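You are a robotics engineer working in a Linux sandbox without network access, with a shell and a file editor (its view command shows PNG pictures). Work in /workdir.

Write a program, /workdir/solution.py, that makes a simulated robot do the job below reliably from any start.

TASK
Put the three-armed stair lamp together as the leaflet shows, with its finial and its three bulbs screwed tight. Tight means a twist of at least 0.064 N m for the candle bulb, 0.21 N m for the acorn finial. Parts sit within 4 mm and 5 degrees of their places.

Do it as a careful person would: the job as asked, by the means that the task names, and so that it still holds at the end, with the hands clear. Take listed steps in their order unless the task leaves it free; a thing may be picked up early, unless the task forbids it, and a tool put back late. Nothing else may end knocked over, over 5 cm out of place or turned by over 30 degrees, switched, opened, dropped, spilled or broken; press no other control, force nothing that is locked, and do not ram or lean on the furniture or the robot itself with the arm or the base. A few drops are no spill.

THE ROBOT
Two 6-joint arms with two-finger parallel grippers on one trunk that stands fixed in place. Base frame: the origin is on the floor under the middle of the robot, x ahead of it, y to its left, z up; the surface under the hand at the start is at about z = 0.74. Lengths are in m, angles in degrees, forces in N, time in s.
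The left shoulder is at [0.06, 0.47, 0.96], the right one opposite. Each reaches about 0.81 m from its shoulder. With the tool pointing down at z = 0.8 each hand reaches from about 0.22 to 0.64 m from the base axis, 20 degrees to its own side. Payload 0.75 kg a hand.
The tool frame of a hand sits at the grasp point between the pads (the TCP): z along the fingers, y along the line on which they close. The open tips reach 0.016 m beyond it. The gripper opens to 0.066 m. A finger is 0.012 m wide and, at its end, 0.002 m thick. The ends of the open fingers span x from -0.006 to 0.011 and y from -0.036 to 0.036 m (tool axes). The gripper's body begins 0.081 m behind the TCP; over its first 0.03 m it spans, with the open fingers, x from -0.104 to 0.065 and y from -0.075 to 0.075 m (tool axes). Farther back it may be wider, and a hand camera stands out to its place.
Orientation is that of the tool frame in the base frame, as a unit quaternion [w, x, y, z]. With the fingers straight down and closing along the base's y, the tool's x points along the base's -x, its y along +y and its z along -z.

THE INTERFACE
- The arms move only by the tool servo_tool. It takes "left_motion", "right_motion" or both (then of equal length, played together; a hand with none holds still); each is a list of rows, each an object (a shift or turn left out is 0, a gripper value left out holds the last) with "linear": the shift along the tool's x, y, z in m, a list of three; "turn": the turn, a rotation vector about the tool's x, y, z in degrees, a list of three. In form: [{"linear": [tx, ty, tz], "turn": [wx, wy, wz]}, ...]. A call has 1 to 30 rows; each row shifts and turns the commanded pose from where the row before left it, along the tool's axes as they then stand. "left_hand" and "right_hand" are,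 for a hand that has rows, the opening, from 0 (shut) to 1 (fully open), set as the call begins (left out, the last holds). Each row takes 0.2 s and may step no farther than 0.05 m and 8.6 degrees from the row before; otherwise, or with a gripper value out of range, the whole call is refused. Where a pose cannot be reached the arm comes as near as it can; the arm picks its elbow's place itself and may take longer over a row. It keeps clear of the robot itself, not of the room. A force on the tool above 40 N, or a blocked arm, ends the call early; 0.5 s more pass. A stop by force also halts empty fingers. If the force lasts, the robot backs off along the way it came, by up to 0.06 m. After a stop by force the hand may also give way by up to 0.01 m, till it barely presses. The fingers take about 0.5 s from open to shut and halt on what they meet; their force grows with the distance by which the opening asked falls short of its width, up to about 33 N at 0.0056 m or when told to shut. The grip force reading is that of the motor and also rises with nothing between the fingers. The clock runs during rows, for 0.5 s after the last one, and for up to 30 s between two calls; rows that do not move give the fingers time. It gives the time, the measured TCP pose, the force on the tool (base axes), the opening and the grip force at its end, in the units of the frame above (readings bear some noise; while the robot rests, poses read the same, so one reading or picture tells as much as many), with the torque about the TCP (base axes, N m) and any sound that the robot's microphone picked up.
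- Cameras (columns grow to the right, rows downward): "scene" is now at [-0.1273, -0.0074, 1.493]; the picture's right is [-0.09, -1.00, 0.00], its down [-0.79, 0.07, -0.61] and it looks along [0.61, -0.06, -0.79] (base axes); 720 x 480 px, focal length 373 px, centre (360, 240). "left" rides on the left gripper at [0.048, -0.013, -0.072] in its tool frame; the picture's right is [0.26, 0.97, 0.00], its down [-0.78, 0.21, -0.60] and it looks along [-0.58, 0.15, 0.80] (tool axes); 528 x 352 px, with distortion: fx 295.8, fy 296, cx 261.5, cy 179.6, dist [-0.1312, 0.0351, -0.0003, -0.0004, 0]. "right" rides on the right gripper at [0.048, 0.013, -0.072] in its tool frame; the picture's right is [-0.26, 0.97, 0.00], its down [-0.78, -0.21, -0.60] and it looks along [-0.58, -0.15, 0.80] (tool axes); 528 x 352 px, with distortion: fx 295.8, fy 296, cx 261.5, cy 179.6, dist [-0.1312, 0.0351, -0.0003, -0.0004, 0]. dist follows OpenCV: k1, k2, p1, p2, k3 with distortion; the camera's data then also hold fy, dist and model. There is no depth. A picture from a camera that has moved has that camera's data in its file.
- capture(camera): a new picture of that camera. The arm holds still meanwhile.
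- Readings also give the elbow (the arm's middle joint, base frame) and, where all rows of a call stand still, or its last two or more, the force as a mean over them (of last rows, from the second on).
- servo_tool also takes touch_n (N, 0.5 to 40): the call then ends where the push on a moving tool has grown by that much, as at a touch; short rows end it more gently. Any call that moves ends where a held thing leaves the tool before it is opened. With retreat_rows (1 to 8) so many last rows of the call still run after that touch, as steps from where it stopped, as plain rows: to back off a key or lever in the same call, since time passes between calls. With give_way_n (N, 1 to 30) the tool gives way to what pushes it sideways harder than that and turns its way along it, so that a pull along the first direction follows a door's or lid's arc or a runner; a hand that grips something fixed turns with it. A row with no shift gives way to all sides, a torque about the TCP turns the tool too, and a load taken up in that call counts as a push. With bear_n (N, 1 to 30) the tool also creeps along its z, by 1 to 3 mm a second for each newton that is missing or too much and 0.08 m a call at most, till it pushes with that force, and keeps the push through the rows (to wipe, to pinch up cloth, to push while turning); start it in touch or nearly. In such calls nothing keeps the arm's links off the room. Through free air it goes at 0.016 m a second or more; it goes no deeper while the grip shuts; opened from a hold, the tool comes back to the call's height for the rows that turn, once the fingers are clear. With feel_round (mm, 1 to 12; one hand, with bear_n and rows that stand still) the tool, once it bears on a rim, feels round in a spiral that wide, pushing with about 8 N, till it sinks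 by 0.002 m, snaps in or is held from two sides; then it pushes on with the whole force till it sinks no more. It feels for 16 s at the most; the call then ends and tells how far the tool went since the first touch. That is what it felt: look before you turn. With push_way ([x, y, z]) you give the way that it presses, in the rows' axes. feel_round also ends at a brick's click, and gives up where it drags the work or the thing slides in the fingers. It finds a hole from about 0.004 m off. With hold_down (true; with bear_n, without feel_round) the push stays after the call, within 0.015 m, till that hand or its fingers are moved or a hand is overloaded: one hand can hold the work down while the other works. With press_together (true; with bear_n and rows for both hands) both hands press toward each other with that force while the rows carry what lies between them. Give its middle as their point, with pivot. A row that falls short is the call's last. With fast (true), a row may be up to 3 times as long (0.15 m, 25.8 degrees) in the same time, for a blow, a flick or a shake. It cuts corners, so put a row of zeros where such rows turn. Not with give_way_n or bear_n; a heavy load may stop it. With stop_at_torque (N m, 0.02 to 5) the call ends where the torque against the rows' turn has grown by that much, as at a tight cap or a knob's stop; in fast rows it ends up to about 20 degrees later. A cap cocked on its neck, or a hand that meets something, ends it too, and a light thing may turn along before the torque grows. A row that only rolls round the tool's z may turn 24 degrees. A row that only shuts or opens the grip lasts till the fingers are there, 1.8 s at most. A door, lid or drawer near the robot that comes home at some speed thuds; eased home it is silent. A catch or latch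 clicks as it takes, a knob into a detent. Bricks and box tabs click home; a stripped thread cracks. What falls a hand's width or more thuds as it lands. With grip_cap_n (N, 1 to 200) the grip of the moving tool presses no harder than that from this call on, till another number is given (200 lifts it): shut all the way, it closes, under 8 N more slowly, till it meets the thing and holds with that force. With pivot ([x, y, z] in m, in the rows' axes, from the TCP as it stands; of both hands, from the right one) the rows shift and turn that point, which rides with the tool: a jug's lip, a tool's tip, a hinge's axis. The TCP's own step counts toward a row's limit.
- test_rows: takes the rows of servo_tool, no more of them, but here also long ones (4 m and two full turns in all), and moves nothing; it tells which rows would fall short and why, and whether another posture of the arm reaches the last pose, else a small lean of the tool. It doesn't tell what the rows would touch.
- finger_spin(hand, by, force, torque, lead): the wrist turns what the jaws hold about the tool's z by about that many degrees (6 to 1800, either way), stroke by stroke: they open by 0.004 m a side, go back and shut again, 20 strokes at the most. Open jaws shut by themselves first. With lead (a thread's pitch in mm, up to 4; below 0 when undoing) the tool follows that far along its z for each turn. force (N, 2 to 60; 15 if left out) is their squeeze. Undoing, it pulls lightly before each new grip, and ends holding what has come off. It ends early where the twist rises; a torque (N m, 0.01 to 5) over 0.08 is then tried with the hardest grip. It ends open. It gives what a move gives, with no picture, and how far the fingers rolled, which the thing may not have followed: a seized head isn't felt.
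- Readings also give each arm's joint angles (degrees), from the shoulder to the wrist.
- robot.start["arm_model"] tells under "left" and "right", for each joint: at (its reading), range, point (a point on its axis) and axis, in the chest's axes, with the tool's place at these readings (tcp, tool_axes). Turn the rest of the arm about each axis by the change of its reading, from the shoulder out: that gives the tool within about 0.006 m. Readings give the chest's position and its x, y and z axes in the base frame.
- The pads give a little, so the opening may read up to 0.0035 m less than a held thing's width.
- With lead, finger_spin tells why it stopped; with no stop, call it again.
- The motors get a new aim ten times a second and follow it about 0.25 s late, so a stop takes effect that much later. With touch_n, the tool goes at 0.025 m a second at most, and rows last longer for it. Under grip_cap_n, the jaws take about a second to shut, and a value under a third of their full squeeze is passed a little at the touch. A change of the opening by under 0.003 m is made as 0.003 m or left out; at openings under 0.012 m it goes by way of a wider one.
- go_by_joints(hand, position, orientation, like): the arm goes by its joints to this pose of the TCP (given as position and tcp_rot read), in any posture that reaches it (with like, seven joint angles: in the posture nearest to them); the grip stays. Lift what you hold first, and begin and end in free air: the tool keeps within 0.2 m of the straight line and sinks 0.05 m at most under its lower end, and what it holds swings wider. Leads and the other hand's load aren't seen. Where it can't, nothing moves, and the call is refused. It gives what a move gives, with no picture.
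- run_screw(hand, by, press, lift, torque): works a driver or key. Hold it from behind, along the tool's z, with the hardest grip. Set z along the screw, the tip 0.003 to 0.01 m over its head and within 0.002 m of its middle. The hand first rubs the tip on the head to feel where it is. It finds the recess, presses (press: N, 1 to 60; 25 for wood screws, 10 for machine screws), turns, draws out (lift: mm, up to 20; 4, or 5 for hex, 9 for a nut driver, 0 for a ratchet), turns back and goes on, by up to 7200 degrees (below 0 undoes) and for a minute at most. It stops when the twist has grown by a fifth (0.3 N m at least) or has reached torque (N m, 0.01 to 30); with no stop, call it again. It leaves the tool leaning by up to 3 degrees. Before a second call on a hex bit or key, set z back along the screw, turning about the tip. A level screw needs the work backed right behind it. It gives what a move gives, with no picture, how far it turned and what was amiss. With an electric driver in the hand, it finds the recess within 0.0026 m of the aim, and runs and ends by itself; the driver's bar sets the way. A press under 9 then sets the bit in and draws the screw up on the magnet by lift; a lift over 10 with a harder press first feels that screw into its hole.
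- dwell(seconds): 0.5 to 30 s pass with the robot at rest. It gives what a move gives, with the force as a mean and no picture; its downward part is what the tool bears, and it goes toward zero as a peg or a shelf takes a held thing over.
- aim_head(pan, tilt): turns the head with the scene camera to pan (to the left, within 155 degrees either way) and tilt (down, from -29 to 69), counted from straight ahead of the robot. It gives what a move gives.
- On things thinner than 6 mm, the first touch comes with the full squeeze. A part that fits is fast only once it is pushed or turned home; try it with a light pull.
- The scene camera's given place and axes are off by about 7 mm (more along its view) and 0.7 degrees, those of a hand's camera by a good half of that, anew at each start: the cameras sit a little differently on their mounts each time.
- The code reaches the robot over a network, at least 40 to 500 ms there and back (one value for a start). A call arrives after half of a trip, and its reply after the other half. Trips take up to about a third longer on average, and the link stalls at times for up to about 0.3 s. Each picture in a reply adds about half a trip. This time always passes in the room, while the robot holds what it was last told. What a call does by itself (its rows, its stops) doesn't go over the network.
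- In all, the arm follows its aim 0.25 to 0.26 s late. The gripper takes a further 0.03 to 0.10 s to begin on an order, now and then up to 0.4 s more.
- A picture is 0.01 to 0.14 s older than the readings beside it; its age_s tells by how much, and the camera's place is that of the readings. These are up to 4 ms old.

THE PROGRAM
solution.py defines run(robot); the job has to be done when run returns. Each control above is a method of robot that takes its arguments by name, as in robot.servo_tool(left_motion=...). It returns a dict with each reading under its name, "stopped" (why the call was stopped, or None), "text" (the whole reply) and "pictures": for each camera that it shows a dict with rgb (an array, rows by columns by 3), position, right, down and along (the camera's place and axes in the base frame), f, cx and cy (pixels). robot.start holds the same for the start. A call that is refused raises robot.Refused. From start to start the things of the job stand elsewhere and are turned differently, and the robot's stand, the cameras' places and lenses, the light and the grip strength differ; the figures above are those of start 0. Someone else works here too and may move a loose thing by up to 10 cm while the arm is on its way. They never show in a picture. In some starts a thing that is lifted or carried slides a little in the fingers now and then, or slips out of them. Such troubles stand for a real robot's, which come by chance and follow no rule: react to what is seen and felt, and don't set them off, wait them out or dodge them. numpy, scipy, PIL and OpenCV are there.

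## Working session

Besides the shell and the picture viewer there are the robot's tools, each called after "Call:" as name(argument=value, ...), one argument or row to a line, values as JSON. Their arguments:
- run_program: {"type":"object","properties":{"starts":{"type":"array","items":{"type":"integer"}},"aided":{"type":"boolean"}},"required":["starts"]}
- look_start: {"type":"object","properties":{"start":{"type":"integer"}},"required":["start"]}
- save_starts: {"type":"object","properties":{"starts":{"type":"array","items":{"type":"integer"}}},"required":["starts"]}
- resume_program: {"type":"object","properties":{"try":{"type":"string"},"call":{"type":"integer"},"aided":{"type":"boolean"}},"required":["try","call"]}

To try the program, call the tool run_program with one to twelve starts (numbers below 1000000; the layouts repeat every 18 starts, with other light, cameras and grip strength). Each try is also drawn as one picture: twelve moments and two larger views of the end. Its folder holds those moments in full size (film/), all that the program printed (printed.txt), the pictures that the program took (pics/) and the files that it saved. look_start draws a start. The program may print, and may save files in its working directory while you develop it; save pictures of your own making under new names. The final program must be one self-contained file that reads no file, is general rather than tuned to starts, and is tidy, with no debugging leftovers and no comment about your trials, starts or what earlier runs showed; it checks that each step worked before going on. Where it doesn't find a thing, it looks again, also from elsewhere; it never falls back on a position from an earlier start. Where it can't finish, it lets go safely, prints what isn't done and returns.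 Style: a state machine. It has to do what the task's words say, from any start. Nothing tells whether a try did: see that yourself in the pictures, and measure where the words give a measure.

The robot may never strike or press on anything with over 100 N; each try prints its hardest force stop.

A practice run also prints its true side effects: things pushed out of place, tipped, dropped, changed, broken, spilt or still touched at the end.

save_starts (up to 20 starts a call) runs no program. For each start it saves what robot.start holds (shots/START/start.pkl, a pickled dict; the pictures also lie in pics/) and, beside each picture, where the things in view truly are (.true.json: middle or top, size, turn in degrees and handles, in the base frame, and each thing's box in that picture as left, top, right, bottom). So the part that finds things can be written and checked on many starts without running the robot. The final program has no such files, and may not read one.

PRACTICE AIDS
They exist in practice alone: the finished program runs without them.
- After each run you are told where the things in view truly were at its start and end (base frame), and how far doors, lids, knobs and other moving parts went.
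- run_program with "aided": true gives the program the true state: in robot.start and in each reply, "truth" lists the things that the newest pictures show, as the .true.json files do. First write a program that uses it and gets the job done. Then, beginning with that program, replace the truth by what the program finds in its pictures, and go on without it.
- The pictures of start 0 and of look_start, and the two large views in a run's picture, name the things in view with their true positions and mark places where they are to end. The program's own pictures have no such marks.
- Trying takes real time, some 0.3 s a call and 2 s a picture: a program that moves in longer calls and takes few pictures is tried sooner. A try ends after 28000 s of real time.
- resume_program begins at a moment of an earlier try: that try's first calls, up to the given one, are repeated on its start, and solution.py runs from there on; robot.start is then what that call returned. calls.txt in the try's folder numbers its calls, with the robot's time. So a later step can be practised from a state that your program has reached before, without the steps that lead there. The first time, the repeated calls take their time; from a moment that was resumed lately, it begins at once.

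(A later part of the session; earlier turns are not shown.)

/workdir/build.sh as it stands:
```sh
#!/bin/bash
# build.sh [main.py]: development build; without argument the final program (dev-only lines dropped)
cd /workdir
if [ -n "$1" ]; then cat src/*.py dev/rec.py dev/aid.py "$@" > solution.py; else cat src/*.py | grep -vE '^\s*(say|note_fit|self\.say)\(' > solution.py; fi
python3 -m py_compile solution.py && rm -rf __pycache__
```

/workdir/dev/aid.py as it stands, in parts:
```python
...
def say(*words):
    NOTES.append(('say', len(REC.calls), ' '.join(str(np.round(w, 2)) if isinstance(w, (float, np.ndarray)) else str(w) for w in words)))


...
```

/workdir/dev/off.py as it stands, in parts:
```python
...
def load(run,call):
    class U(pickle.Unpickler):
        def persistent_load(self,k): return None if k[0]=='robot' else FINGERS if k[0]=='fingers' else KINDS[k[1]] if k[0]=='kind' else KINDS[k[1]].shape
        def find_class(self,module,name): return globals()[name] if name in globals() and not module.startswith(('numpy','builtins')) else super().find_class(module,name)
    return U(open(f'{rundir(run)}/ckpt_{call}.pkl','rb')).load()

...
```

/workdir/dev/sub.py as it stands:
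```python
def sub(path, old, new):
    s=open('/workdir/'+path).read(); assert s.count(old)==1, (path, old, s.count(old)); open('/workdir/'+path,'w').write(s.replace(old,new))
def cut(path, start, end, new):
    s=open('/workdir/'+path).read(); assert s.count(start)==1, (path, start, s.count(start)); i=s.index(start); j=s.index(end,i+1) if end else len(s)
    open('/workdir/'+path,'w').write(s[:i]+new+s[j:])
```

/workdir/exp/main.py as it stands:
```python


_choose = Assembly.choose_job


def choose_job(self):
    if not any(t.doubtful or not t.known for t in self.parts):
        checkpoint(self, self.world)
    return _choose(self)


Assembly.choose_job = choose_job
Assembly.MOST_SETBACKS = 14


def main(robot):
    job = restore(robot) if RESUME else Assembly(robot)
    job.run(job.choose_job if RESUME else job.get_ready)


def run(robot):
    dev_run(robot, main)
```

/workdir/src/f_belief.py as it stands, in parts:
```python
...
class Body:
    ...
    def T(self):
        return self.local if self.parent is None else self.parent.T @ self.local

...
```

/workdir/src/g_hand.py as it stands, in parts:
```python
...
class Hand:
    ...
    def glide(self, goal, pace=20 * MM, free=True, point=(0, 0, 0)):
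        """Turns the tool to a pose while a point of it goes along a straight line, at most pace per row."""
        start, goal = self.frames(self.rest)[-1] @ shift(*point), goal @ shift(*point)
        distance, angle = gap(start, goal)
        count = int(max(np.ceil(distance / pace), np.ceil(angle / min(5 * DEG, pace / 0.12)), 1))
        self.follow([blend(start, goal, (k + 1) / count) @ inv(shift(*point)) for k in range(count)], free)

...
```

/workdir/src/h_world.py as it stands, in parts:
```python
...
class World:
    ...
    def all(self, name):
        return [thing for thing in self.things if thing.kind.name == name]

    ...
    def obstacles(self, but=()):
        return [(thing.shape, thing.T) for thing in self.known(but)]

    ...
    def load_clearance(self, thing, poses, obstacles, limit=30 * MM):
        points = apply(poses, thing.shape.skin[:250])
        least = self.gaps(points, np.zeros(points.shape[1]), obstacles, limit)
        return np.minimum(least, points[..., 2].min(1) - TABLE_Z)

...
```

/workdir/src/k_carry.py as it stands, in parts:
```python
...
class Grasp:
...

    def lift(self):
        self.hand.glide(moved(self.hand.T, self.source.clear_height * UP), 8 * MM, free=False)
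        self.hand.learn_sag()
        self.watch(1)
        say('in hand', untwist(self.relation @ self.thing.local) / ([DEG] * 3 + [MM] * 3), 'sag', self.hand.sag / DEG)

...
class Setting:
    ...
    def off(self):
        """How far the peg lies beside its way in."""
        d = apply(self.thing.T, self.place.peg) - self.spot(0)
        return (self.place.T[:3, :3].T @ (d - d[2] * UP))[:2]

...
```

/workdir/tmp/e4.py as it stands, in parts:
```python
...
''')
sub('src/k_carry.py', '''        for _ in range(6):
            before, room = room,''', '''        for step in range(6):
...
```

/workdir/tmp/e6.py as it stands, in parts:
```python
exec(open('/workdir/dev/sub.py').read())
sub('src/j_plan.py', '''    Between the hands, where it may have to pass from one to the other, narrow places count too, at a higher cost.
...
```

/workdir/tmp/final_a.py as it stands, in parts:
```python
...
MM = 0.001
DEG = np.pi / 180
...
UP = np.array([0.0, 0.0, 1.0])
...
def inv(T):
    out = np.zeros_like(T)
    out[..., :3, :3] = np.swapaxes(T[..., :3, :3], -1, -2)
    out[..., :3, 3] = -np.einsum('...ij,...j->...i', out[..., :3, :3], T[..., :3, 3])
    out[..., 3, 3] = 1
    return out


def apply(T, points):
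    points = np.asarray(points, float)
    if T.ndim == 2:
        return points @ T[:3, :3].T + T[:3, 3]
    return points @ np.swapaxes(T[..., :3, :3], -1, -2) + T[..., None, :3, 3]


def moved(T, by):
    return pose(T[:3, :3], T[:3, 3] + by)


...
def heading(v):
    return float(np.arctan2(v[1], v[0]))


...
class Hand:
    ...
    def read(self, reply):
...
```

```bash
cd /workdir && sed -n 65,82p src/d_parts.py && sed -n 118,179p src/d_parts.py && sed -n 100,176p src/f_belief.py && cat > tmp/t168.py <<'E'
exec(open('dev/off.py').read())
job=load('041_start168',320); w=job.world; arm=w.things[8]; leaf=w.all('leaflet')[0]
print(arm.kind.name, arm.T[:3,3], leaf.T[:3,3], heading(leaf.T[:3,0])/DEG)
obs=w.obstacles(but=[arm])
for a in range(0,360,30):
    d=np.array([np.cos(a*DEG),np.sin(a*DEG),0])
    tr=np.array([moved(arm.T,6*MM*UP+s*MM*d) for s in range(0,80,10)])
    up=np.array([min(w.load_clearance(arm,np.array([moved(T,z*MM*UP) for z in (10,20,34)]),obs)) for T in tr])
    print(a, w.load_clearance(arm,tr,obs)/MM, up/MM)
E
python3 tmp/t168.py
```

```text
                   Block((-9, 9), (-9, 9), (12, 34.1), WOOD, T, hollow=True),
                   Block((-9, 9), (-9, 9), (12, 43), WOOD, T, hollow=True),
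                   Block((-6.1, 6.1), (52.9, 65.1), (5.7, 11.4), WOOD, T)]
    return solids


def leaflet_solids():
    """The origin is the middle of the lower front edge; the sheet leans toward +x."""
    return [Wedge((0, 193, -210, 210, 0), (149, 193, -210, 210, 262), WHITE)]


def finger_solids():
    half = FULL_OPENING / MM / 2
    return [Wedge((-21.1, 19.8, half + 4.9, half + 24.6, -40), (-1.7, 8.2, half - 0.26, half + 1.32, 16), BLACK),
            Wedge((-21.1, 19.8, -half - 24.6, -half - 4.9, -40), (-1.7, 8.2, -half - 1.32, -half + 0.26, 16), BLACK)]


def resting(shape, up):
            self.squared[row] = np.flatnonzero((self.pitch == self.pitch[row]) & (self.skew == 0))[-1]
        self.opening = np.minimum(self.width + 2 * self.leeway, FULL_OPENING)
        self.grasps = rx(self.skew) @ tool_facing(self.yaw, self.pitch)
        self.grasps[:, :3, 3] = self.points - np.einsum('nij,nj->ni', self.grasps[:, :3, :3], rows[:, 3:6])

    def choose_probes(self):
        """Points whose colours tell of the thing; one of them, the mark, is tried first."""
        coloured = np.flatnonzero(self.shape.skin_material != STEEL)[:120]
        around = self.shape.skin[coloured, None] + np.mgrid[-2:3, -2:3, -2:3].reshape(3, -1).T * MM
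        self.probes = around[np.arange(len(around)), np.argmin(self.shape.distance(around), 1)]
        self.probe_material = self.shape.skin_material[coloured]
        self.probe_weight = np.full(len(coloured), 1 / len(coloured))
        self.mark = self.probes[np.argmin(np.linalg.norm(self.probes - self.shape.centre, axis=1))]
        if self.name in ('arm', 'shade'):
            self.mark = np.array([-88, 0, -35] if self.name == 'arm' else [0, 0, 40]) * MM
        if self.name == 'leaflet':
            border = [(y, 0.0) for y in np.linspace(-0.2, 0.2, 14)]
            border += [(y, z) for y in (-0.21, 0.21) for z in np.linspace(0.02, 0.24, 8)]
            sheet = np.array([(0.568 * z, y, z) for y, z in border])
            inward = unit(np.array([(0.568 * (z == 0), -y * (z > 0), z == 0) for y, z in border]))
            self.probes = np.vstack([sheet + k * MM * inward for k in (6, 14, -6, -14)])
            self.probe_material, self.probe_weight = WHITE, np.repeat([1, 1, -1, -1], len(sheet)) / len(self.probes)
            self.mark = self.probes.mean(0)

    def yaws(self, rest):
        """The turns about the upright in which a rest looks different."""
        if self.is_round and lean(rest) < 1 * DEG:
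            return [0.0]
        least, most = {'leaflet': (-32, 33), 'foot': (0, 120), 'bulb holder': (0, 180)}.get(self.name, (0, 360))
        return np.arange(least * DEG, most * DEG, self.yaw_step)

    def rest_error(self, degrees, millimetres, propped):
        """Turns and shifts by which a thing may differ from a rest, given those in the table's plane."""
        tilt, height = {'arm': (8, 6), 'bulb': (2, 1), 'finial': (8, 1), 'leaflet': (1, 1)}.get(self.name, (0.15, 0.2))
        if propped:
            tilt, height, millimetres = 10, 6, millimetres + 3
        return np.r_[np.array([tilt, tilt, degrees]) * DEG, np.array([millimetres, millimetres, height]) * MM]

    def stable_rests(self):
        """The rests in which a thing of this kind can be left on the table."""
        return self.rests[{'finial': slice(2), 'shade': slice(2), 'arm': slice(1, 3)}.get(self.name, slice(1))]


def catalogue():
    side, nearly_side = (-1, 0, 0), (-1, 0, 0.07)
    fallen = [(x, sign * y, z) for x, y, z in ((0.04, 0.82, 0.57), (0.2, 0.98, 0), (0.21, 0.77, -0.6))
              for sign in (1, -1)]
    kinds = [
        Kind('leaflet', leaflet_solids(), 1, grid=6, is_round=False, roughness=3),
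        Kind('arm holder', arm_holder_solids(), 1, grid=2, is_round=False),
        Kind('bulb holder', bulb_holder_solids(), 1, grid=2, is_round=False),
        Kind('foot', foot_solids(), 1, grid=1.5, holds=[(104, 8, 7.6, 30, 60)], is_round=False),
        Kind('shade', shade_solids(), 3, ups=(UP, nearly_side), holds=[(66, 4, 58, 0, 45), (45, 4, 58, 30, 135)],
             squeeze=16, roughness=0.8),
        Kind('arm', arm_solids(), 3, ups=(UP, *fallen), holds=[(-10, 7, 21.2, 0, 75)], is_round=False),
        Kind('cover', cover_solids(), 1, holds=[(23, 9.5, 25, 0, 45)]),
        Kind('bulb', bulb_solids(), 3, ups=(nearly_side,), holds=[(36, 9, 27, 0, 135)], squeeze=16,
             torque=0.064, lead=2.54, thread=7.6),
        Kind('column', column_solids(), 1, ups=(UP, side), holds=[(48, 2, 27, 0, 30), (34, 9, 25, 30, 135)]),
        Kind('finial', finial_solids(), 1, ups=(side, UP, (-0.84, 0, -0.54)), holds=[(18, 9, 28.6, 0, 135)],
             torque=0.21, lead=1.25, thread=8.0)]
    return {kind.name: kind for kind in kinds}


class Thing(Body):
    """A part of the lamp, a holder or the leaflet."""

    def __init__(self, belief, kind):
        super().__init__(belief, np.eye(4))
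        self.kind, self.shape = kind, kind.shape
        self.known = self.checked = self.done = False
        self.misses = self.troubles = self.turns = 0
        self.seat = self.grip = None

    @property
    def place(self):
        return Place(self.local, self.parent, self.seat.depth if self.seat else 0.0, gate=0.0)

    @property
    def in_lamp(self):
        return self.known and self.seat is not None and self.seat.in_lamp

    @property
    def is_fitted(self):
        return self.done and self.in_lamp

    @property
    def is_loose(self):
        return self.kind.is_part and self.kind.name != 'foot' and not self.in_lamp

    @property
    def may_lie_otherwise(self):
        """Whether it is a small part on the table, whose ends and rests look alike from some sides."""
        return self.seat is None and self.kind.name in ('finial', 'column', 'bulb')

    @property
    def doubtful(self):
        """Whether it needs a close look: a part that has had none, or a thing in the open that is often missed."""
        in_the_open = not self.in_lamp or self.kind.name == 'column'
        return (self.kind.is_part and not self.checked) or (self.misses >= 3 and in_the_open)

    @property
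    def spins_idly(self):
        """Whether a screwed part has been given far more turns than its thread has."""
        return (self.turns - 2.5) * self.kind.lead * MM > 1.5 * self.kind.thread

    @property
    def held_firmly(self):
        """Whether it is a lamp arm held by the flats of its block, where it can sink but not turn."""
        return self.grip is not None and self.grip[0] < -60 * MM

    def take_seat(self, off=np.eye(4)):
        """Takes it that the thing stands in its seat, or just this far off it."""
        self.put(self.seat.local @ off, self.seat.parent)
        self.loosen(0.5, 0.5, self.T)

    def plays(self):
        """Covariances of ever larger moves that it may have made unnoticed."""
        if self.held_firmly:
            return [self.covariance(0, size * UP, self.T) for size in (0.5, 2, 5)]
        if self.grip is not None:
            frame = pose(self.parent.T[:3, :3], apply(self.T, self.grip))
            return [self.covariance(size * np.array([0.4, 1, 0.4]), size * np.array([0.4, 0.1, 0.4]), frame)
                    for size in (2, 6, 15)]
        if self.kind.name in ('foot', 'arm holder', 'bulb holder'):
            return [self.covariance(1.5 * size * UP, size * (1 - UP), self.level_frame) for size in (1, 4)]
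        if self.done:
            swings = [self.covariance(size * UP, 0, self.parent.T) for size in (2, 5) if self.kind.name == 'arm']
            return [self.covariance(0.5, 0.5, self.level_frame) + swing for swing in [0] + swings]
        return [self.covariance(degrees, millimetres, self.level_frame)
                for degrees, millimetres in ((1, 1), (np.array([3, 3, 6]), 4))]

    @property
    def middle(self):
        return apply(self.T, self.shape.centre)

    @property
    def level_frame(self):
        return shift(*self.middle)
arm [0.62 0.42 0.78] [0.6  0.12 0.74] 0.07109497501507908
0 [-15.71 -15.74 -15.78 -15.82 -15.85 -15.89 -15.9  -15.92] [-15.82 -15.83 -15.84 -15.86 -15.87 -15.88 -15.89 -15.91]
30 [-15.71 -10.83  -5.85  -0.86   4.13   4.66   4.66   4.66] [-15.82 -10.83  -5.84  -0.85   4.14   8.    10.88  14.66]
60 [-15.71  -7.18   1.48   4.66   4.66   4.66   4.66   4.66] [-15.82  -7.17   1.49   8.    14.66  14.66  14.66  14.66]
90 [-15.71  -5.83   4.17   4.66   4.66   4.66   4.66   4.66] [-15.82  -5.82   4.18  10.94  14.66  14.66  14.66  14.66]
120 [-15.71  -7.16   1.5    0.49  -0.1    2.65   3.11   4.66] [-15.82  -7.15   1.51   8.     8.52   9.43  11.48  11.76]
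150 [-15.71 -10.8   -5.81  -1.49  -1.49  -1.49  -1.49  -1.33] [-15.82 -10.81  -5.58  -0.26   5.6    8.51   8.51   8.51]
180 [-15.71 -15.67 -13.29  -6.85  -6.52  -2.    -1.5   -1.77] [-15.82 -15.39  -8.94  -7.71  -4.77   0.92   8.5    4.97]
210 [-15.71 -18.84 -15.87 -16.86 -17.23 -10.4   -3.16  -2.02] [-15.82 -18.13 -17.1  -17.58 -13.17  -5.66   1.84   7.98]
240 [-15.71 -19.6  -22.28 -25.78 -23.75 -20.25 -19.48 -17.39] [-15.82 -21.29 -23.85 -25.95 -25.23 -21.48 -17.13 -12.79]
270 [-15.71 -19.64 -24.97 -31.81 -31.82 -31.83 -31.84 -31.85] [-15.82 -24.12 -27.11 -33.24 -36.73 -36.72 -36.71 -36.7 ]
300 [-15.71 -19.67 -22.33 -29.94 -31.96 -32.01 -32.05 -32.1 ] [-15.82 -24.11 -29.48 -34.21 -41.34 -46.55 -51.73 -54.9 ]
330 [-15.71 -18.96 -19.76 -20.03 -25.04 -29.38 -32.08 -32.26] [-15.82 -20.83 -25.83 -30.84 -35.84 -40.85 -45.86 -50.35]
```

```bash
cd /workdir && cp -r src src_bak_ctx19 && cat > tmp/e.py <<'E'
exec(open('dev/sub.py').read())
sub('src/k_carry.py','''    def lift(self):
        self.hand.glide(moved(self.hand.T, self.source.clear_height * UP), 8 * MM, free=False)
''','''    def draw_out(self):
        """Draws the thing out from under the side of the leaflet, if it would catch on the sheet as it rises."""
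        hand, thing, leaflet = self.hand, self.thing, self.world.all('leaflet')[0]
        outward = leaflet.T[:3, 1] * np.sign(apply(inv(leaflet.T), thing.middle)[1])
        moves = np.arange(0, 130, 10)[:, None] * MM * outward
        lifted = np.array([moved(thing.T, move + self.source.clear_height * UP) for move in moves])
        room = self.world.load_clearance(thing, lifted, [(leaflet.shape, leaflet.T)])
        if room[0] < 3 * MM:
            say('draw out', room / MM)
            hand.glide(moved(hand.T, moves[np.argmax(room > 12 * MM)] + 6 * MM * UP), 5 * MM, free=False)

    def lift(self):
        if self.source.parent is None:
            self.draw_out()
        self.hand.glide(moved(self.hand.T, self.source.clear_height * UP), 8 * MM, free=False)
''')
E
python3 tmp/e.py && sed -n 1,280p src/g_hand.py | sed -n 95,280p && ./build.sh exp/main.py && dev/resume.sh 041_start168 320 && python3 dev/lint.py | tail -5; sed -n 318,324p runs/*041_start168/calls.txt | cut -c1-150
```

```text
    def read_picture(self, picture):
        self.take_reading(self.q, 0.3 * DEG, from_picture(picture) @ inv(self.given_mount))

    def take_reading(self, q, roughly, T):
        """Joint angles that agree best with the rounded angles q and the tool pose T."""
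        F = links(self.side, q)[-1]
        scale = np.r_[[0.03 * DEG] * 3, [0.05 * MM] * 3]
        rows = np.vstack([adjoint(inv(F)) @ joint_twists(self.side, q) / scale[:, None], np.eye(6) / roughly])
        q = q + np.linalg.lstsq(rows, np.r_[untwist(inv(F) @ T) / scale, np.zeros(6)], rcond=None)[0]
        if self.q is not None:
            self.play.fade(np.exp(-norm((q - self.q) * (1, 1, 1, 0.5, 0.5, 0.3)) / (30 * DEG)))
        self.q = q

    def frames(self, q):
        return [self.base.T @ f for f in links(self.side, q + self.offset.value + self.play.value)]

    @property
    def T(self):
        return self.frames(self.q)[-1]

    def jacobian(self):
        J = self.base.jacobian()
        joints = adjoint(self.base.T) @ joint_twists(self.side, self.q + self.offset.value + self.play.value)
        J[:, self.offset.slot] = J[:, self.play.slot] = joints
        return J

    def postures(self, T):
        """The joint readings at which the tool truly has these poses."""
        return postures(self.side, inv(self.base.T) @ T) - self.offset.value - self.play.value

    def posture_near(self, T, q):
        return nearest(self.postures(T), q)

    def balls(self):
        frames, gripper = self.frames(self.q), gripper_balls(self.opening)
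        return np.vstack([apply(frames[-1], gripper[:, :3]), limb_balls(frames)]), np.r_[gripper[:, 3], LIMB_RADII]

    # -- moving

    @property
    def rest(self):
        """The posture in which the arm would stand if it touched nothing."""
        return self.aim + self.sag - self.slack

    def lead(self, q):
        """The aim that takes the joints to a posture against their sag and friction."""
        return q - self.sag + np.clip(self.slack + 40 * (q - self.rest), -friction(q), friction(q))

    def note_aim(self, aim):
        self.slack = np.clip(self.slack + aim - self.aim, -friction(aim), friction(aim))
        self.aim = aim

    def learn_sag(self):
        usual = usual_sag(self.q)
        self.sag = np.clip(self.q + self.slack - self.aim, usual - 3 * DEG, usual + 3 * DEG)

    def arrive_freely(self):
        """After a move through free air the joints should bear no more than their friction."""
        if self.effort > 2.2:
            self.has_bumped = True
            raise Trouble(f'the {self.name} hand has run into something')
        self.learn_sag()

    def lose_aim(self):
        """After a stop the robot aims at where it stands."""
        self.slack, self.aim = np.zeros(6), self.q

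    def jump(self, q):
        """Goes by the joints to a posture, through free air. The joints may swing past their aims and stick there."""
        self.sag = usual_sag(q)
        aim = self.lead(q)
        T = links(self.side, aim)[-1]
        try:
            reply = self.call('go_by_joints', hand=self.name, position=T[:3, 3].tolist(),
                              orientation=np.roll(Rotation.from_matrix(T[:3, :3]).as_quat(), 1).tolist(),
                              like=np.insert(aim / DEG, 2, 0).tolist())
            self.note_aim(aim)
        except Refusal:
            reply = self.send(self.rows_to(aim, 1 + int(np.abs(aim - self.aim).sum() / (4 * DEG))) + [STILL])
        if reply['stopped'] or np.abs(self.q - q).max() > 6 * DEG:
            self.lose_aim()
            raise Trouble(f'the {self.name} arm did not get where it was sent: {reply["stopped"]}')
        self.slack = np.clip(self.aim + self.sag - self.q, -1.5 * friction(q), 1.5 * friction(q))
        self.arrive_freely()

    def row_to(self, aim):
        step = inv(links(self.side, self.aim)[-1]) @ links(self.side, aim)[-1]
        self.note_aim(aim)
        return {'linear': step[:3, 3].round(7).tolist(), 'turn': (log(step[:3, :3]) / DEG).round(4).tolist()}

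    def rows_to(self, aim, least=1):
        """Rows that take the aim there in even steps, each within the limits of a row."""
        distance, angle = gap(links(self.side, self.aim)[-1], links(self.side, aim)[-1])
        count = max(least, 1 + int(max(distance / (45 * MM), angle / (8 * DEG))))
        return [self.row_to(step) for step in np.linspace(self.aim, aim, count + 1)[1:]]

    def send(self, rows, **more):
        for first in range(0, len(rows), 30):
            try:
                reply = self.call('servo_tool', **{self.name + '_motion': rows[first:first + 30]}, **more)
                if reply['stopped']:
                    raise Trouble(f'the {self.name} hand was stopped: {reply["stopped"]}')
            except Trouble:
                self.lose_aim()
                raise
        return reply

    def give(self, point, force):
        """How far the joints have to be aimed beyond their posture for a point of the tool to push with a force."""
        return np.r_[np.cross(apply(self.T, point), force), force] @ joint_twists(self.side, self.q) / STIFFNESS

    def follow(self, poses, free=True, gives=0):
        """Takes the tool through poses that lie a row apart."""
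        path = [self.rest]
        for T in poses:
            path.append(self.posture_near(T, path[-1]))
        if np.isnan(path).any() or np.abs(np.diff(path, axis=0)).max() > 25 * DEG:
            raise Trouble(f'the {self.name} arm cannot follow that path')
        self.send([row for q in np.array(path[1:]) + gives for row in self.rows_to(self.lead(q))] + [STILL])
        if free:
            self.arrive_freely()

    def glide(self, goal, pace=20 * MM, free=True, point=(0, 0, 0)):
        """Turns the tool to a pose while a point of it goes along a straight line, at most pace per row."""
        start, goal = self.frames(self.rest)[-1] @ shift(*point), goal @ shift(*point)
        distance, angle = gap(start, goal)
        count = int(max(np.ceil(distance / pace), np.ceil(angle / min(5 * DEG, pace / 0.12)), 1))
        self.follow([blend(start, goal, (k + 1) / count) @ inv(shift(*point)) for k in range(count)], free)

    def slide(self, point, path, free=True):
        """Takes a point of the tool through nearby places without turning the aim, which would unsettle the wrist."""
        rows = []
        for goal in path:
            aimed, here = links(self.side, self.aim)[-1], apply(self.frames(self.rest)[-1], point)
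            per_shift = np.linalg.solve(joint_twists(self.side, self.aim), np.eye(6)[:, 3:])
            moves = (adjoint(shift(*-here)) @ joint_twists(self.side, self.rest + self.offset.value))[3:]
            d, most = np.zeros(3), friction(self.aim)
            for _ in range(200):
                wanted = self.slack + per_shift @ d
                turn = wanted - np.clip(wanted, -most, most)
                d = np.clip(d + 0.4 * (goal - here - moves @ turn), -26 * MM, 26 * MM)
            aim = nearest(postures(self.side, moved(aimed, d)), self.aim)
            if np.isnan(aim).any():
                break
            rows.append(self.row_to(aim))
        self.send(rows + [STILL, STILL])
        if len(rows) < len(path):
            raise Trouble(f'the {self.name} arm is at the end of its reach')
        if free:
            self.arrive_freely()

    def slide_to(self, point, goal, pace=4 * MM, free=True):
        here = apply(self.frames(self.rest)[-1], point)
        self.slide(point, np.linspace(here, goal, 2 + int(norm(goal - here) / pace))[1:], free)

    @property
    def unrolled(self):
        """The clockwise roll that takes the last joint to the middle of its range."""
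        return self.side * self.aim[5]

    def roll(self, angle, sink=0.0, pace=23 * DEG, **more):
        """Turns the tool about its own axis, clockwise as seen from the wrist, while it sinks along it."""
        count, rows = 1 + int(abs(angle) / pace), []
        for _ in range(count):
            T = links(self.side, self.aim)[-1] @ shift(z=sink / count) @ rz(angle / count)
            rows.append(self.row_to(nearest(postures(self.side, T), self.aim)))
        self.send(rows + [STILL], **more)

    def settle(self, goal, point=(0, 0, 0), within=0.6 * MM, tries=5):
        """Brings the tool to a pose, judged at a point of it."""
        for attempt in range(tries):
            off = apply(goal, point) - apply(self.T, point)
            if gap(self.T, goal)[1] > 1.0 * DEG * (1 + attempt / 4) or norm(off) > 6 * MM:
                self.glide(goal, 8 * MM)
            elif norm(off * (1, 1, 0.6)) > within:
                self.slide_to(point, apply(goal, point))

    def relax(self):
        """Takes the strain out of an arm that presses on something."""
        self.send(self.rows_to(self.q - self.sag, 3))
        self.slack = np.zeros(6)

    def set_opening(self, opening, squeeze=5):
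        """Opens the fingers so wide, or, given 0, shuts them with so many newtons."""
        part = float(np.clip(opening / FULL_OPENING, 0, 1))
        self.send([STILL] * (3 if part else 7), **{self.name + '_hand': part}, grip_cap_n=200 if part else squeeze)
unused attrs []
imports ['cv2', 'np', 'ndimage', 'ConvexHull', 'Rotation', '_pickle', 'traceback', 'sys', 'types', 'pickle', 'io', 'pickle', 'io', 'base64', 'zlib'] unused []
undefined []
undefined self attrs []
[(1568, "say('pockets turned', turn / DEG, margin)"), (1877, "say('revise', thing.kind.name, kept, quality, fit and fit.T[:3, 2] @ thing.T[:3,"), (1896, "say('find', thing.kind.name, self.world.things.index(thing), quality, fit and fi"), (2272, "say('take', self.kind.name, world.things.index(thing), self.hand.name, 'pitch', "), (2299, "say('settled', untwist(inv(self.tool()) @ hand.T) / ([DEG] * 3 + [MM] * 3))"), (2304, "say('grip', self.hand.opening / MM, self.width / MM)"), (2348, "say('regain', fit and (fit.support, untwist(inv(thing.T) @ fit.T) / ([DEG] * 3 +"), (2365, "say('draw out', room / MM)"), (2374, "say('in hand', untwist(self.relation @ self.thing.local) / ([DEG] * 3 + [MM] * 3"), (2382, "say('drag', way / MM, heading(thing.T[:3, 0]) / DEG, force(hand))"), (2431, "say('released', thing.checked, thing.seat and (inv(thing.seat.T) @ thing.T)[:3, "), (2483, "say('pushed', (apply(self.hand.T, self.tip) - self.top(0)) / MM, force(self.hand"), (2527, "say('start', (inv(self.tool()) @ hand.T)[:3, 3] / MM, self.seat.error(self.thing"), (2541, "say('stroke', thing.turns, stopped, hand.twist, self.held / MM, hand.opening / M"), (2556, "say('tighten', twist, np.array(twists), self.held / MM, hand.opening / MM, truth"), (2654, "say('rake', thing.kind.name, hand.name, self.opening / MM, (end - start)[:3, 3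] "), (2687, "say('put', self.thing.kind.name, 'on', self.place.parent and self.place.parent.k"), (2712, "self.say('seen')"), (2743, "self.say('hover')"), (2747, "self.say('pressed')"), (2762, "self.say('borne')"), (2865, "say('STATE', state.__name__)"), (2868, "say('TROUBLE', trouble)"), (2869, "print(f'Setback: {trouble}.')"), (3001, "say('site', site.place.T[:2, 3] / MM, 'cost', site.cost, site.reached, [t.kind.n"), (3145, "print(f'Setback: {trouble}.')"), (3147, "print('Not done: ' + ', '.join(undone) + '.' if undone else 'The lamp is togethe"), (3156, 'import pickle as _pickle'), (3178, "_pickle.dump(dict(start=self.start, calls=self.calls, **more), open('log.pkl', '"), (3188, 'def say(*words):'), (3222, 'say(traceback.format_exc())'), (3223, 'print(traceback.format_exc().splitlines()[-1][:200])'), (3234, 'import pickle, io'), (3239, 'class P(pickle.Pickler):'), (3241, "with open(f'ckpt_{len(REC.calls) + RESUMED_AT}.pkl', 'wb') as f:"), (3249, 'import pickle, io, base64, zlib'), (3252, 'class U(pickle.Unpickler):'), (3260, 'def truth_near(thing):'), (3261, "t = next((c[2]['truth'] for c in REC.calls[::-1] if c[0] == 'capture' and 'truth"), (3269, 'def _setting_say(self, what):'), (3270, "say(' ', what, np.r_[self.off, self.height] / MM, 'virtual', (self.place.T[:3, :"), (3298, 'RESUMED_AT, RESUME = 320, "eJzsvGdYFM22901OKhkRJIhEE0GiwFSTJIiScx5yzhkDOYMogyCii')]
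318 478.0 s go_by_joints
319 479.6 s servo_tool
320 479.7 s capture
321 483.9 s servo_tool
322 484.9 s go_by_joints
323 486.5 s go_by_joints
324 488.0 s go_by_joints
```

Call:
resume_program(
  try="041_start168",
  call=320,
  aided=true,
)

```text
start 168: the program ran to its end; ended at 2271 s after 1091 calls; force stops 2, the hardest at 49 N; side effects: none; picture: runs/042_start168/film.png
truly, at the start (base frame, m): lamp foot middle [0.492, -0.005, 0.834], turned -99.0 degrees; lamp arm middle [0.416, 0.457, 0.759], turned -101.0 degrees; fluted shade middle [0.58, -0.196, 0.78], turned 145.0 degrees; lamp arm middle [0.585, 0.418, 0.771], turned 168.0 degrees; fluted shade middle [0.339, -0.21, 0.78], turned -61.0 degrees; lamp arm middle [0.514, 0.215, 0.785], turned 2.0 degrees; fluted shade middle [0.478, -0.452, 0.78], turned -169.0 degrees; hub cover middle [0.365, 0.249, 0.754], turned -149.0 degrees; turned column middle [0.307, 0.388, 0.77], turned 160.0 degrees; candle bulb middle [0.323, -0.365, 0.753], turned 103.0 degrees; candle bulb middle [0.534, -0.321, 0.753], turned -10.0 degrees; candle bulb middle [0.334, -0.037, 0.753], turned -89.0 degrees; acorn finial middle [0.331, 0.1, 0.754], turned 144.0 degrees; arm holder middle [0.506, 0.295, 0.757], turned -88.0 degrees; bulb holder middle [0.44, -0.25, 0.75], turned -90.0 degrees; leaflet middle [0.693, 0.131, 0.873], turned -89.0 degrees
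truly, at the end (base frame, m): lamp foot middle [0.329, 0.115, 0.834], turned -87.0 degrees; lamp arm middle [0.294, 0.05, 0.824], turned -118.0 degrees; fluted shade middle [0.278, 0.017, 0.865], turned -49.0 degrees; lamp arm middle [0.403, 0.118, 0.824], turned 2.0 degrees; fluted shade middle [0.438, 0.119, 0.865], turned 165.0 degrees; lamp arm middle [0.29, 0.178, 0.825], turned 121.0 degrees; fluted shade middle [0.405, 0.211, 0.767], turned -78.0 degrees; hub cover middle [0.329, 0.115, 0.842], turned -112.0 degrees; turned column middle [0.328, 0.115, 0.886], turned 128.0 degrees; candle bulb middle [0.438, 0.119, 0.879], turned -111.0 degrees; candle bulb middle [0.278, 0.018, 0.879], turned -9.0 degrees; candle bulb middle [0.272, 0.208, 0.879], turned -180.0 degrees; acorn finial middle [0.329, 0.115, 0.935], turned 28.0 degrees; bulb holder middle [0.44, -0.25, 0.75], turned -90.0 degrees; arm holder middle [0.511, 0.296, 0.757], turned -87.0 degrees
Setback: the left hand has run into something.
Setback: the shade is not where it was.
Setback: the left hand has run into something.
Setback: the shade is not where it was.
Setback: the left hand has run into something.
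Setback: the shade is not where it was.
Setback: the left arm did not get where it was sent: stopped (left hand): the force on the tool passed its limit at 45 N (the readings are from after the stop); the commanded pose is now the measured one.
Setback: the left arm did not get where it was sent: stopped (left hand): the force on the tool passed its limit at 49 N (the readings are from after the stop); the commanded pose is now the measured one.
Setback: the shade is not where it was.
Setback: the shade is not where it was.
Setback: the shade is not where it was.
Setback: the left hand has run into something.
Setback: the shade does not find its way in.
Not done: shade.
```

```bash
cd /workdir && cat dev/lg.py | head -30; python3 dev/brief.py 042_start168 | cut -c1-190 | tail -70
```

```text
# lg.py RUN [from [to]] [-f] [-c]: prints notes ; -f fits too ; -c calls too
import sys,pickle,glob,numpy as np
np.set_printoptions(precision=2,suppress=True,linewidth=220)
a=[x for x in sys.argv[1:] if not x.startswith('-')]
d=glob.glob(f'/workdir/runs/*{a[0]}')[-1]; L=pickle.load(open(d+'/log.pkl','rb'))
lo=int(a[1]) if len(a)>1 else 0; hi=int(a[2]) if len(a)>2 else 10**6
out=[]
S=np.array([np.pi/180]*3+[1e-3]*3)
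for n in L['notes']:
    if not lo<=n[1]<=hi: continue
    if n[0]=='say': out.append((n[1],1,f'{n[1]} {n[2]}'))
    elif n[0]=='fit' and '-f' in sys.argv: out.append((n[1],1,f'{n[1]}   fit {n[3]}#{n[2]} s{n[4]:.2f} n{n[5]} {np.round(n[6]/S,1)} sig {np.round(n[7]/S,1)}'))
if '-c' in sys.argv:
    for i,(name,kw,r) in enumerate(L['calls']):
        if not lo<=i+1<=hi: continue
        if isinstance(r,str): s='REFUSED '+r
        elif name=='capture': s=kw['camera']
        else:
            h=kw.get('hand') or ('left' if 'left_motion' in kw else 'right')
            rows=kw.get(h+'_motion',[])
            s=f"{h} rows{len(rows)} {({k:v for k,v in kw.items() if 'motion' not in k and k not in('hand','position','orientation','like')})} t{r['time']:.0f} p{np.array(r[h+'_position'])*1e3} F{np.array(r[h+'_contact_force'])} M{np.array(r[h+'_moment'])} w{r[h+'_grip_width']*1e3:.1f} g{r[h+'_finger_force']:.0f} {r['stopped'] or ''}"
            if name not in('servo_tool','go_by_joints','dwell','aim_head') or 'sound' in r['text'] or '-t' in sys.argv: s+=' | '+r['text'].split('\n')[0][:400]
        out.append((i+1,0,f'{i+1} > {name} {s}'))
for o in sorted(out,key=lambda o:o[:2]): print(o[2])

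== 042_start168 1091
0 arm 8 l p-60 y45 c1.21 ->None(447,-23) c0.83 relT  lean 56/57
32 arm 8 l p20 y180 c4.89 ->foot(440,63) c4.56 relT [2.06 0.42 11.67] lean 3/2
66 arm 8 l p25 y180 c1.37 push [0.8 0.04 1.67]
82 cover 10 l p0 y345 c0.02 ->foot(335,92) c0.64 relT [0.22 -0.24 1.49] lean 0/0
123 column 14 l p0 y345 c0.0 ->foot(335,92) c0.0 relT [-0.85 0.62 1.97] lean 0/0
162 finial 15 l p52 y0 c3.36 ->foot(335,92) c1.5 relT [-0.04 -0.32 7.97] lean 1/0
195 finial 15 l p0 y105 c0.32
279 bulb 13 r p-68 y180 c1.06 ->arm(258,16) c2.12 relT [-0.29 1.02 9.36] lean 1/0
313 bulb 13 l p0 y210 c0.18
363 bulb 12 r p45 y0 c1.64 ->arm(440,63) c4.11 relT [-0.07 0.7 8.72] lean 1/0
397 bulb 12 l p0 y105 c1.02
448 bulb 11 r p-90 y180 c0.53 ->None(360,-117) c1.23 relT  lean 85/102
477 bulb 11 l p-68 y180 c1.72 !!487 the left hand has run into something [survey 490]
495 bulb 11 r p-82 y180 c2.05 ->None(457,-65) c0.63 relT  lean 86/86
522 bulb 11 r p-52 y180 c3.95 ->arm(307,198) c5.54 relT [-0.96 0.86 7.91] lean 1/0
557 bulb 11 l p0 y345 c2.54
612 shade 4 r p-15 y150 c0.23 ->arm(257,16) c0.22 relT [-1.01 -0.34 -3.09] lean 1/0
650 shade 5 r p-45 y45 c0.67 ->arm(441,69) c0.95 relT [1.22 -0.69 -1.47] lean 1/0
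683 shade 6 r p0 y0 c0.0 ->None(375,-80) c0.0 relT  lean 0/0
711 shade 6 l p15 y255 c1.18 !!721 the shade is not where it was [survey 733]
740 shade 6 l p38 y345 c1.77 ->arm(306,200) c3.49 !!764 the left hand has run into something ->arm(306,200) c3.98 relF [-0.27 0.12 -2.19] lean 1/? [survey 825] [survey 835] [survey 849] [sur
880 shade 6 l p-82 y195 c0.59 !!884 the shade is not where it was
889 shade 6 l p-135 y210 c5.71 !!892 the left hand has run into something [survey 893] [survey 902] [survey 911]
919 shade 6 l p-135 y210 c7.92 !!924 the shade is not where it was [survey 932]
941 shade 6 l p-135 y210 c6.79 !!945 the left arm did not get where it was sent: stopped (left hand
946 shade 6 l p-135 y210 c8.53 !!948 the left arm did not get where it was sent: stopped (left hand
949 shade 6 l p-135 y210 c8.72 !!952 the shade is not where it was
956 shade 6 l p-82 y165 c2.73 !!960 the shade is not where it was
964 shade 6 l p-128 y210 c5.01 !!969 the shade is not where it was
973 shade 6 l p-45 y180 c3.48 ->arm(244,174) c2.67 !!992 the left hand has run into something ->arm(244,174) c2.5 !!1065 the shade does not find its way in ->None(367,201) c2.67 relT  lean 8
```

View /workdir/runs/042_start168/film.png

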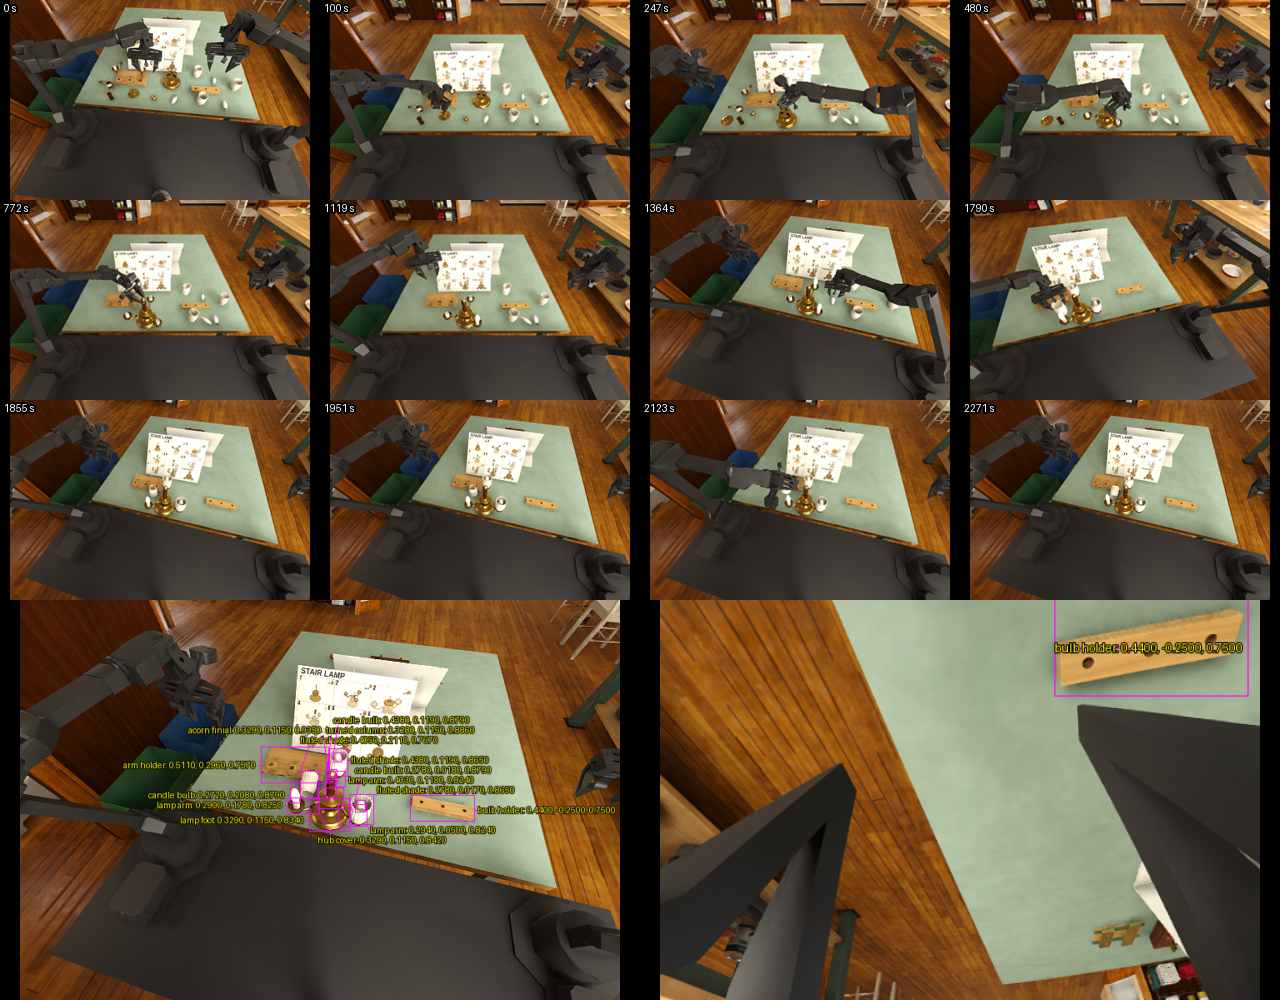

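```bash
cd /workdir && python3 dev/lg.py 042_start168 738 830 | cut -c1-230 | head -90
```

```text
740 find shade 6 0.58 False [457.61 -79.37 779.64]
740 STATE choose_job
740 STATE take
740 take shade 6 left pitch 37.5 yaw 345.0 cost 1.77 [ 59.99  64.24  43.08 -31.84  51.91  61.91]
752 settled [-0.12  0.03  0.14 -0.2  -0.49  0.11]
753 grip 54.7 58.0
755 in hand [-0.7  -0.19  0.03 -0.28 -0.41  0.18] sag [ 0.03  1.92  0.15  0.49  0.53 -0.02]
755 STATE set_down
755 put shade on arm [306.04 199.68 827.71] cost 3.49 [ 64.97   9.14 125.56 -46.45  52.78 114.33]
761   seen [ -2.47  -0.12 113.7 ] virtual [ -4.37   0.79 113.87] tilt [-0.58 -0.17 -0.35] F [-1.41 -0.44  2.18] e 0.8
764 TROUBLE the left hand has run into something
764 STATE recover
765 STATE put_aside
771 STATE set_down
771 put shade on arm [306.03 199.69 827.7 ] cost 3.98 [ 64.87   9.25 125.16 -45.82  53.12 113.47]
774 regain (0.7967135484068458, array([ -9.62, -40.76,  -0.31,  45.59, -10.93,  -8.22]))
774   seen [  0.97 -44.27 103.14] virtual [  0.3  -43.69 102.84] tilt [ -9.75 -40.69   0.3 ] F [ 2.46 -0.16 -0.65] e 0.5
780   seen [-0.58 -3.21 19.33] virtual [-0.83 -2.86 19.42] tilt [-0.04 -0.6  -0.03] F [-4.76 -6.77 -0.95] e 1.3
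785   hover [-0.03 -0.5   9.91] virtual [-0.21 -0.45  9.91] tilt [-1.2  -1.15  0.31] F [-2.91 -6.98  2.08] e 1.7
786   pressed [0.1  0.32 6.44] virtual [-0.05  0.03  3.7 ] tilt [-1.46 -1.2   0.36] F [ 0.99 -4.43 13.94] e 2.7
787   seen [0.13 0.24 6.28] virtual [-0.14  0.27  3.57] tilt [-1.21 -1.05  0.33] F [ 0.99 -4.43 13.94] e 2.7
788   borne [-0.6   3.99  6.14] virtual [1.12 0.53 3.38] tilt [ 0.11  0.38 -0.17] F [ 0.98 -3.59  4.94] e 1.4
789   seen [-0.37  3.76  5.86] virtual [1.2  0.57 3.24] tilt [ 0.25  0.32 -0.27] F [ 0.98 -3.59  4.94] e 1.4
792   seen [ 1.28  7.25 15.51] virtual [ 1.14  7.57 15.34] tilt [ 0.97  0.48 -0.83] F [-1.39 -4.59 -4.5 ] e 1.6
797   seen [ 0.96  0.51 18.11] virtual [ 0.51  0.56 18.09] tilt [ 0.36 -0.2  -0.22] F [ 1.09  1.57 -1.49] e 0.5
800   hover [-0.33 -0.16 10.29] virtual [-0.52 -0.11 10.28] tilt [ 0.02 -0.37 -0.17] F [-1.47 -2.29  0.28] e 0.5
801   pressed [-1.66 -0.43  6.24] virtual [-0.68  0.03  3.7 ] tilt [-0.75 -0.55 -0.06] F [-1.49 -1.35  9.08] e 1.8
802   seen [-1.6  -0.16  5.82] virtual [-0.6   0.4   3.56] tilt [-0.61 -0.43 -0.03] F [-1.49 -1.35  9.08] e 1.8
803   borne [-2.46 -0.75  6.46] virtual [1.09 0.52 2.92] tilt [-0.28 -0.12 -0.08] F [-1.6  -1.32 -0.82] e 0.2
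804   seen [-2.07 -0.68  6.28] virtual [1.19 0.6  2.87] tilt [-0.15 -0.08 -0.  ] F [-1.6  -1.32 -0.82] e 0.2
807   seen [-0.69 -0.42 21.06] virtual [-0.98 -0.22 21.13] tilt [ 0.18 -0.04 -0.25] F [ 0.4   0.1  -3.29] e 0.7
811   seen [ 1.22 -1.6  18.62] virtual [ 0.78 -1.52 18.43] tilt [ 0.21 -0.2  -0.41] F [ 3.2   2.02 -2.15] e 0.9
815   hover [-0.76 -1.42  9.34] virtual [-0.93 -1.37  9.34] tilt [-0.16 -0.32 -0.03] F [-1.28 -0.89 -0.12] e 0.2
816   pressed [-0.59 -2.53  3.45] virtual [-0.87 -2.02  3.7 ] tilt [-0.47 -0.38 -0.09] F [-0.91 -0.27  0.48] e 0.2
817   seen [-0.58 -2.41  3.22] virtual [-0.74 -1.73  3.63] tilt [-0.34 -0.36 -0.12] F [-0.91 -0.27  0.48] e 0.2
818   pressed [-0.45 -1.32 -2.14] virtual [ 0.07 -0.01 -2.99] tilt [-0.61 -0.35 -0.09] F [-0.13 -0.8   0.5 ] e 0.3
819   seen [-0.77 -1.38 -2.26] virtual [ 0.05  0.08 -3.04] tilt [-0.6  -0.33 -0.06] F [-0.13 -0.8   0.5 ] e 0.3
819 STATE let_go
824 released False [-0.27  0.12 -2.19] 1.49 []
825 STATE choose_job
825 STATE survey
828 STATE choose_job
828 STATE inspect
830 STATE inspect
```

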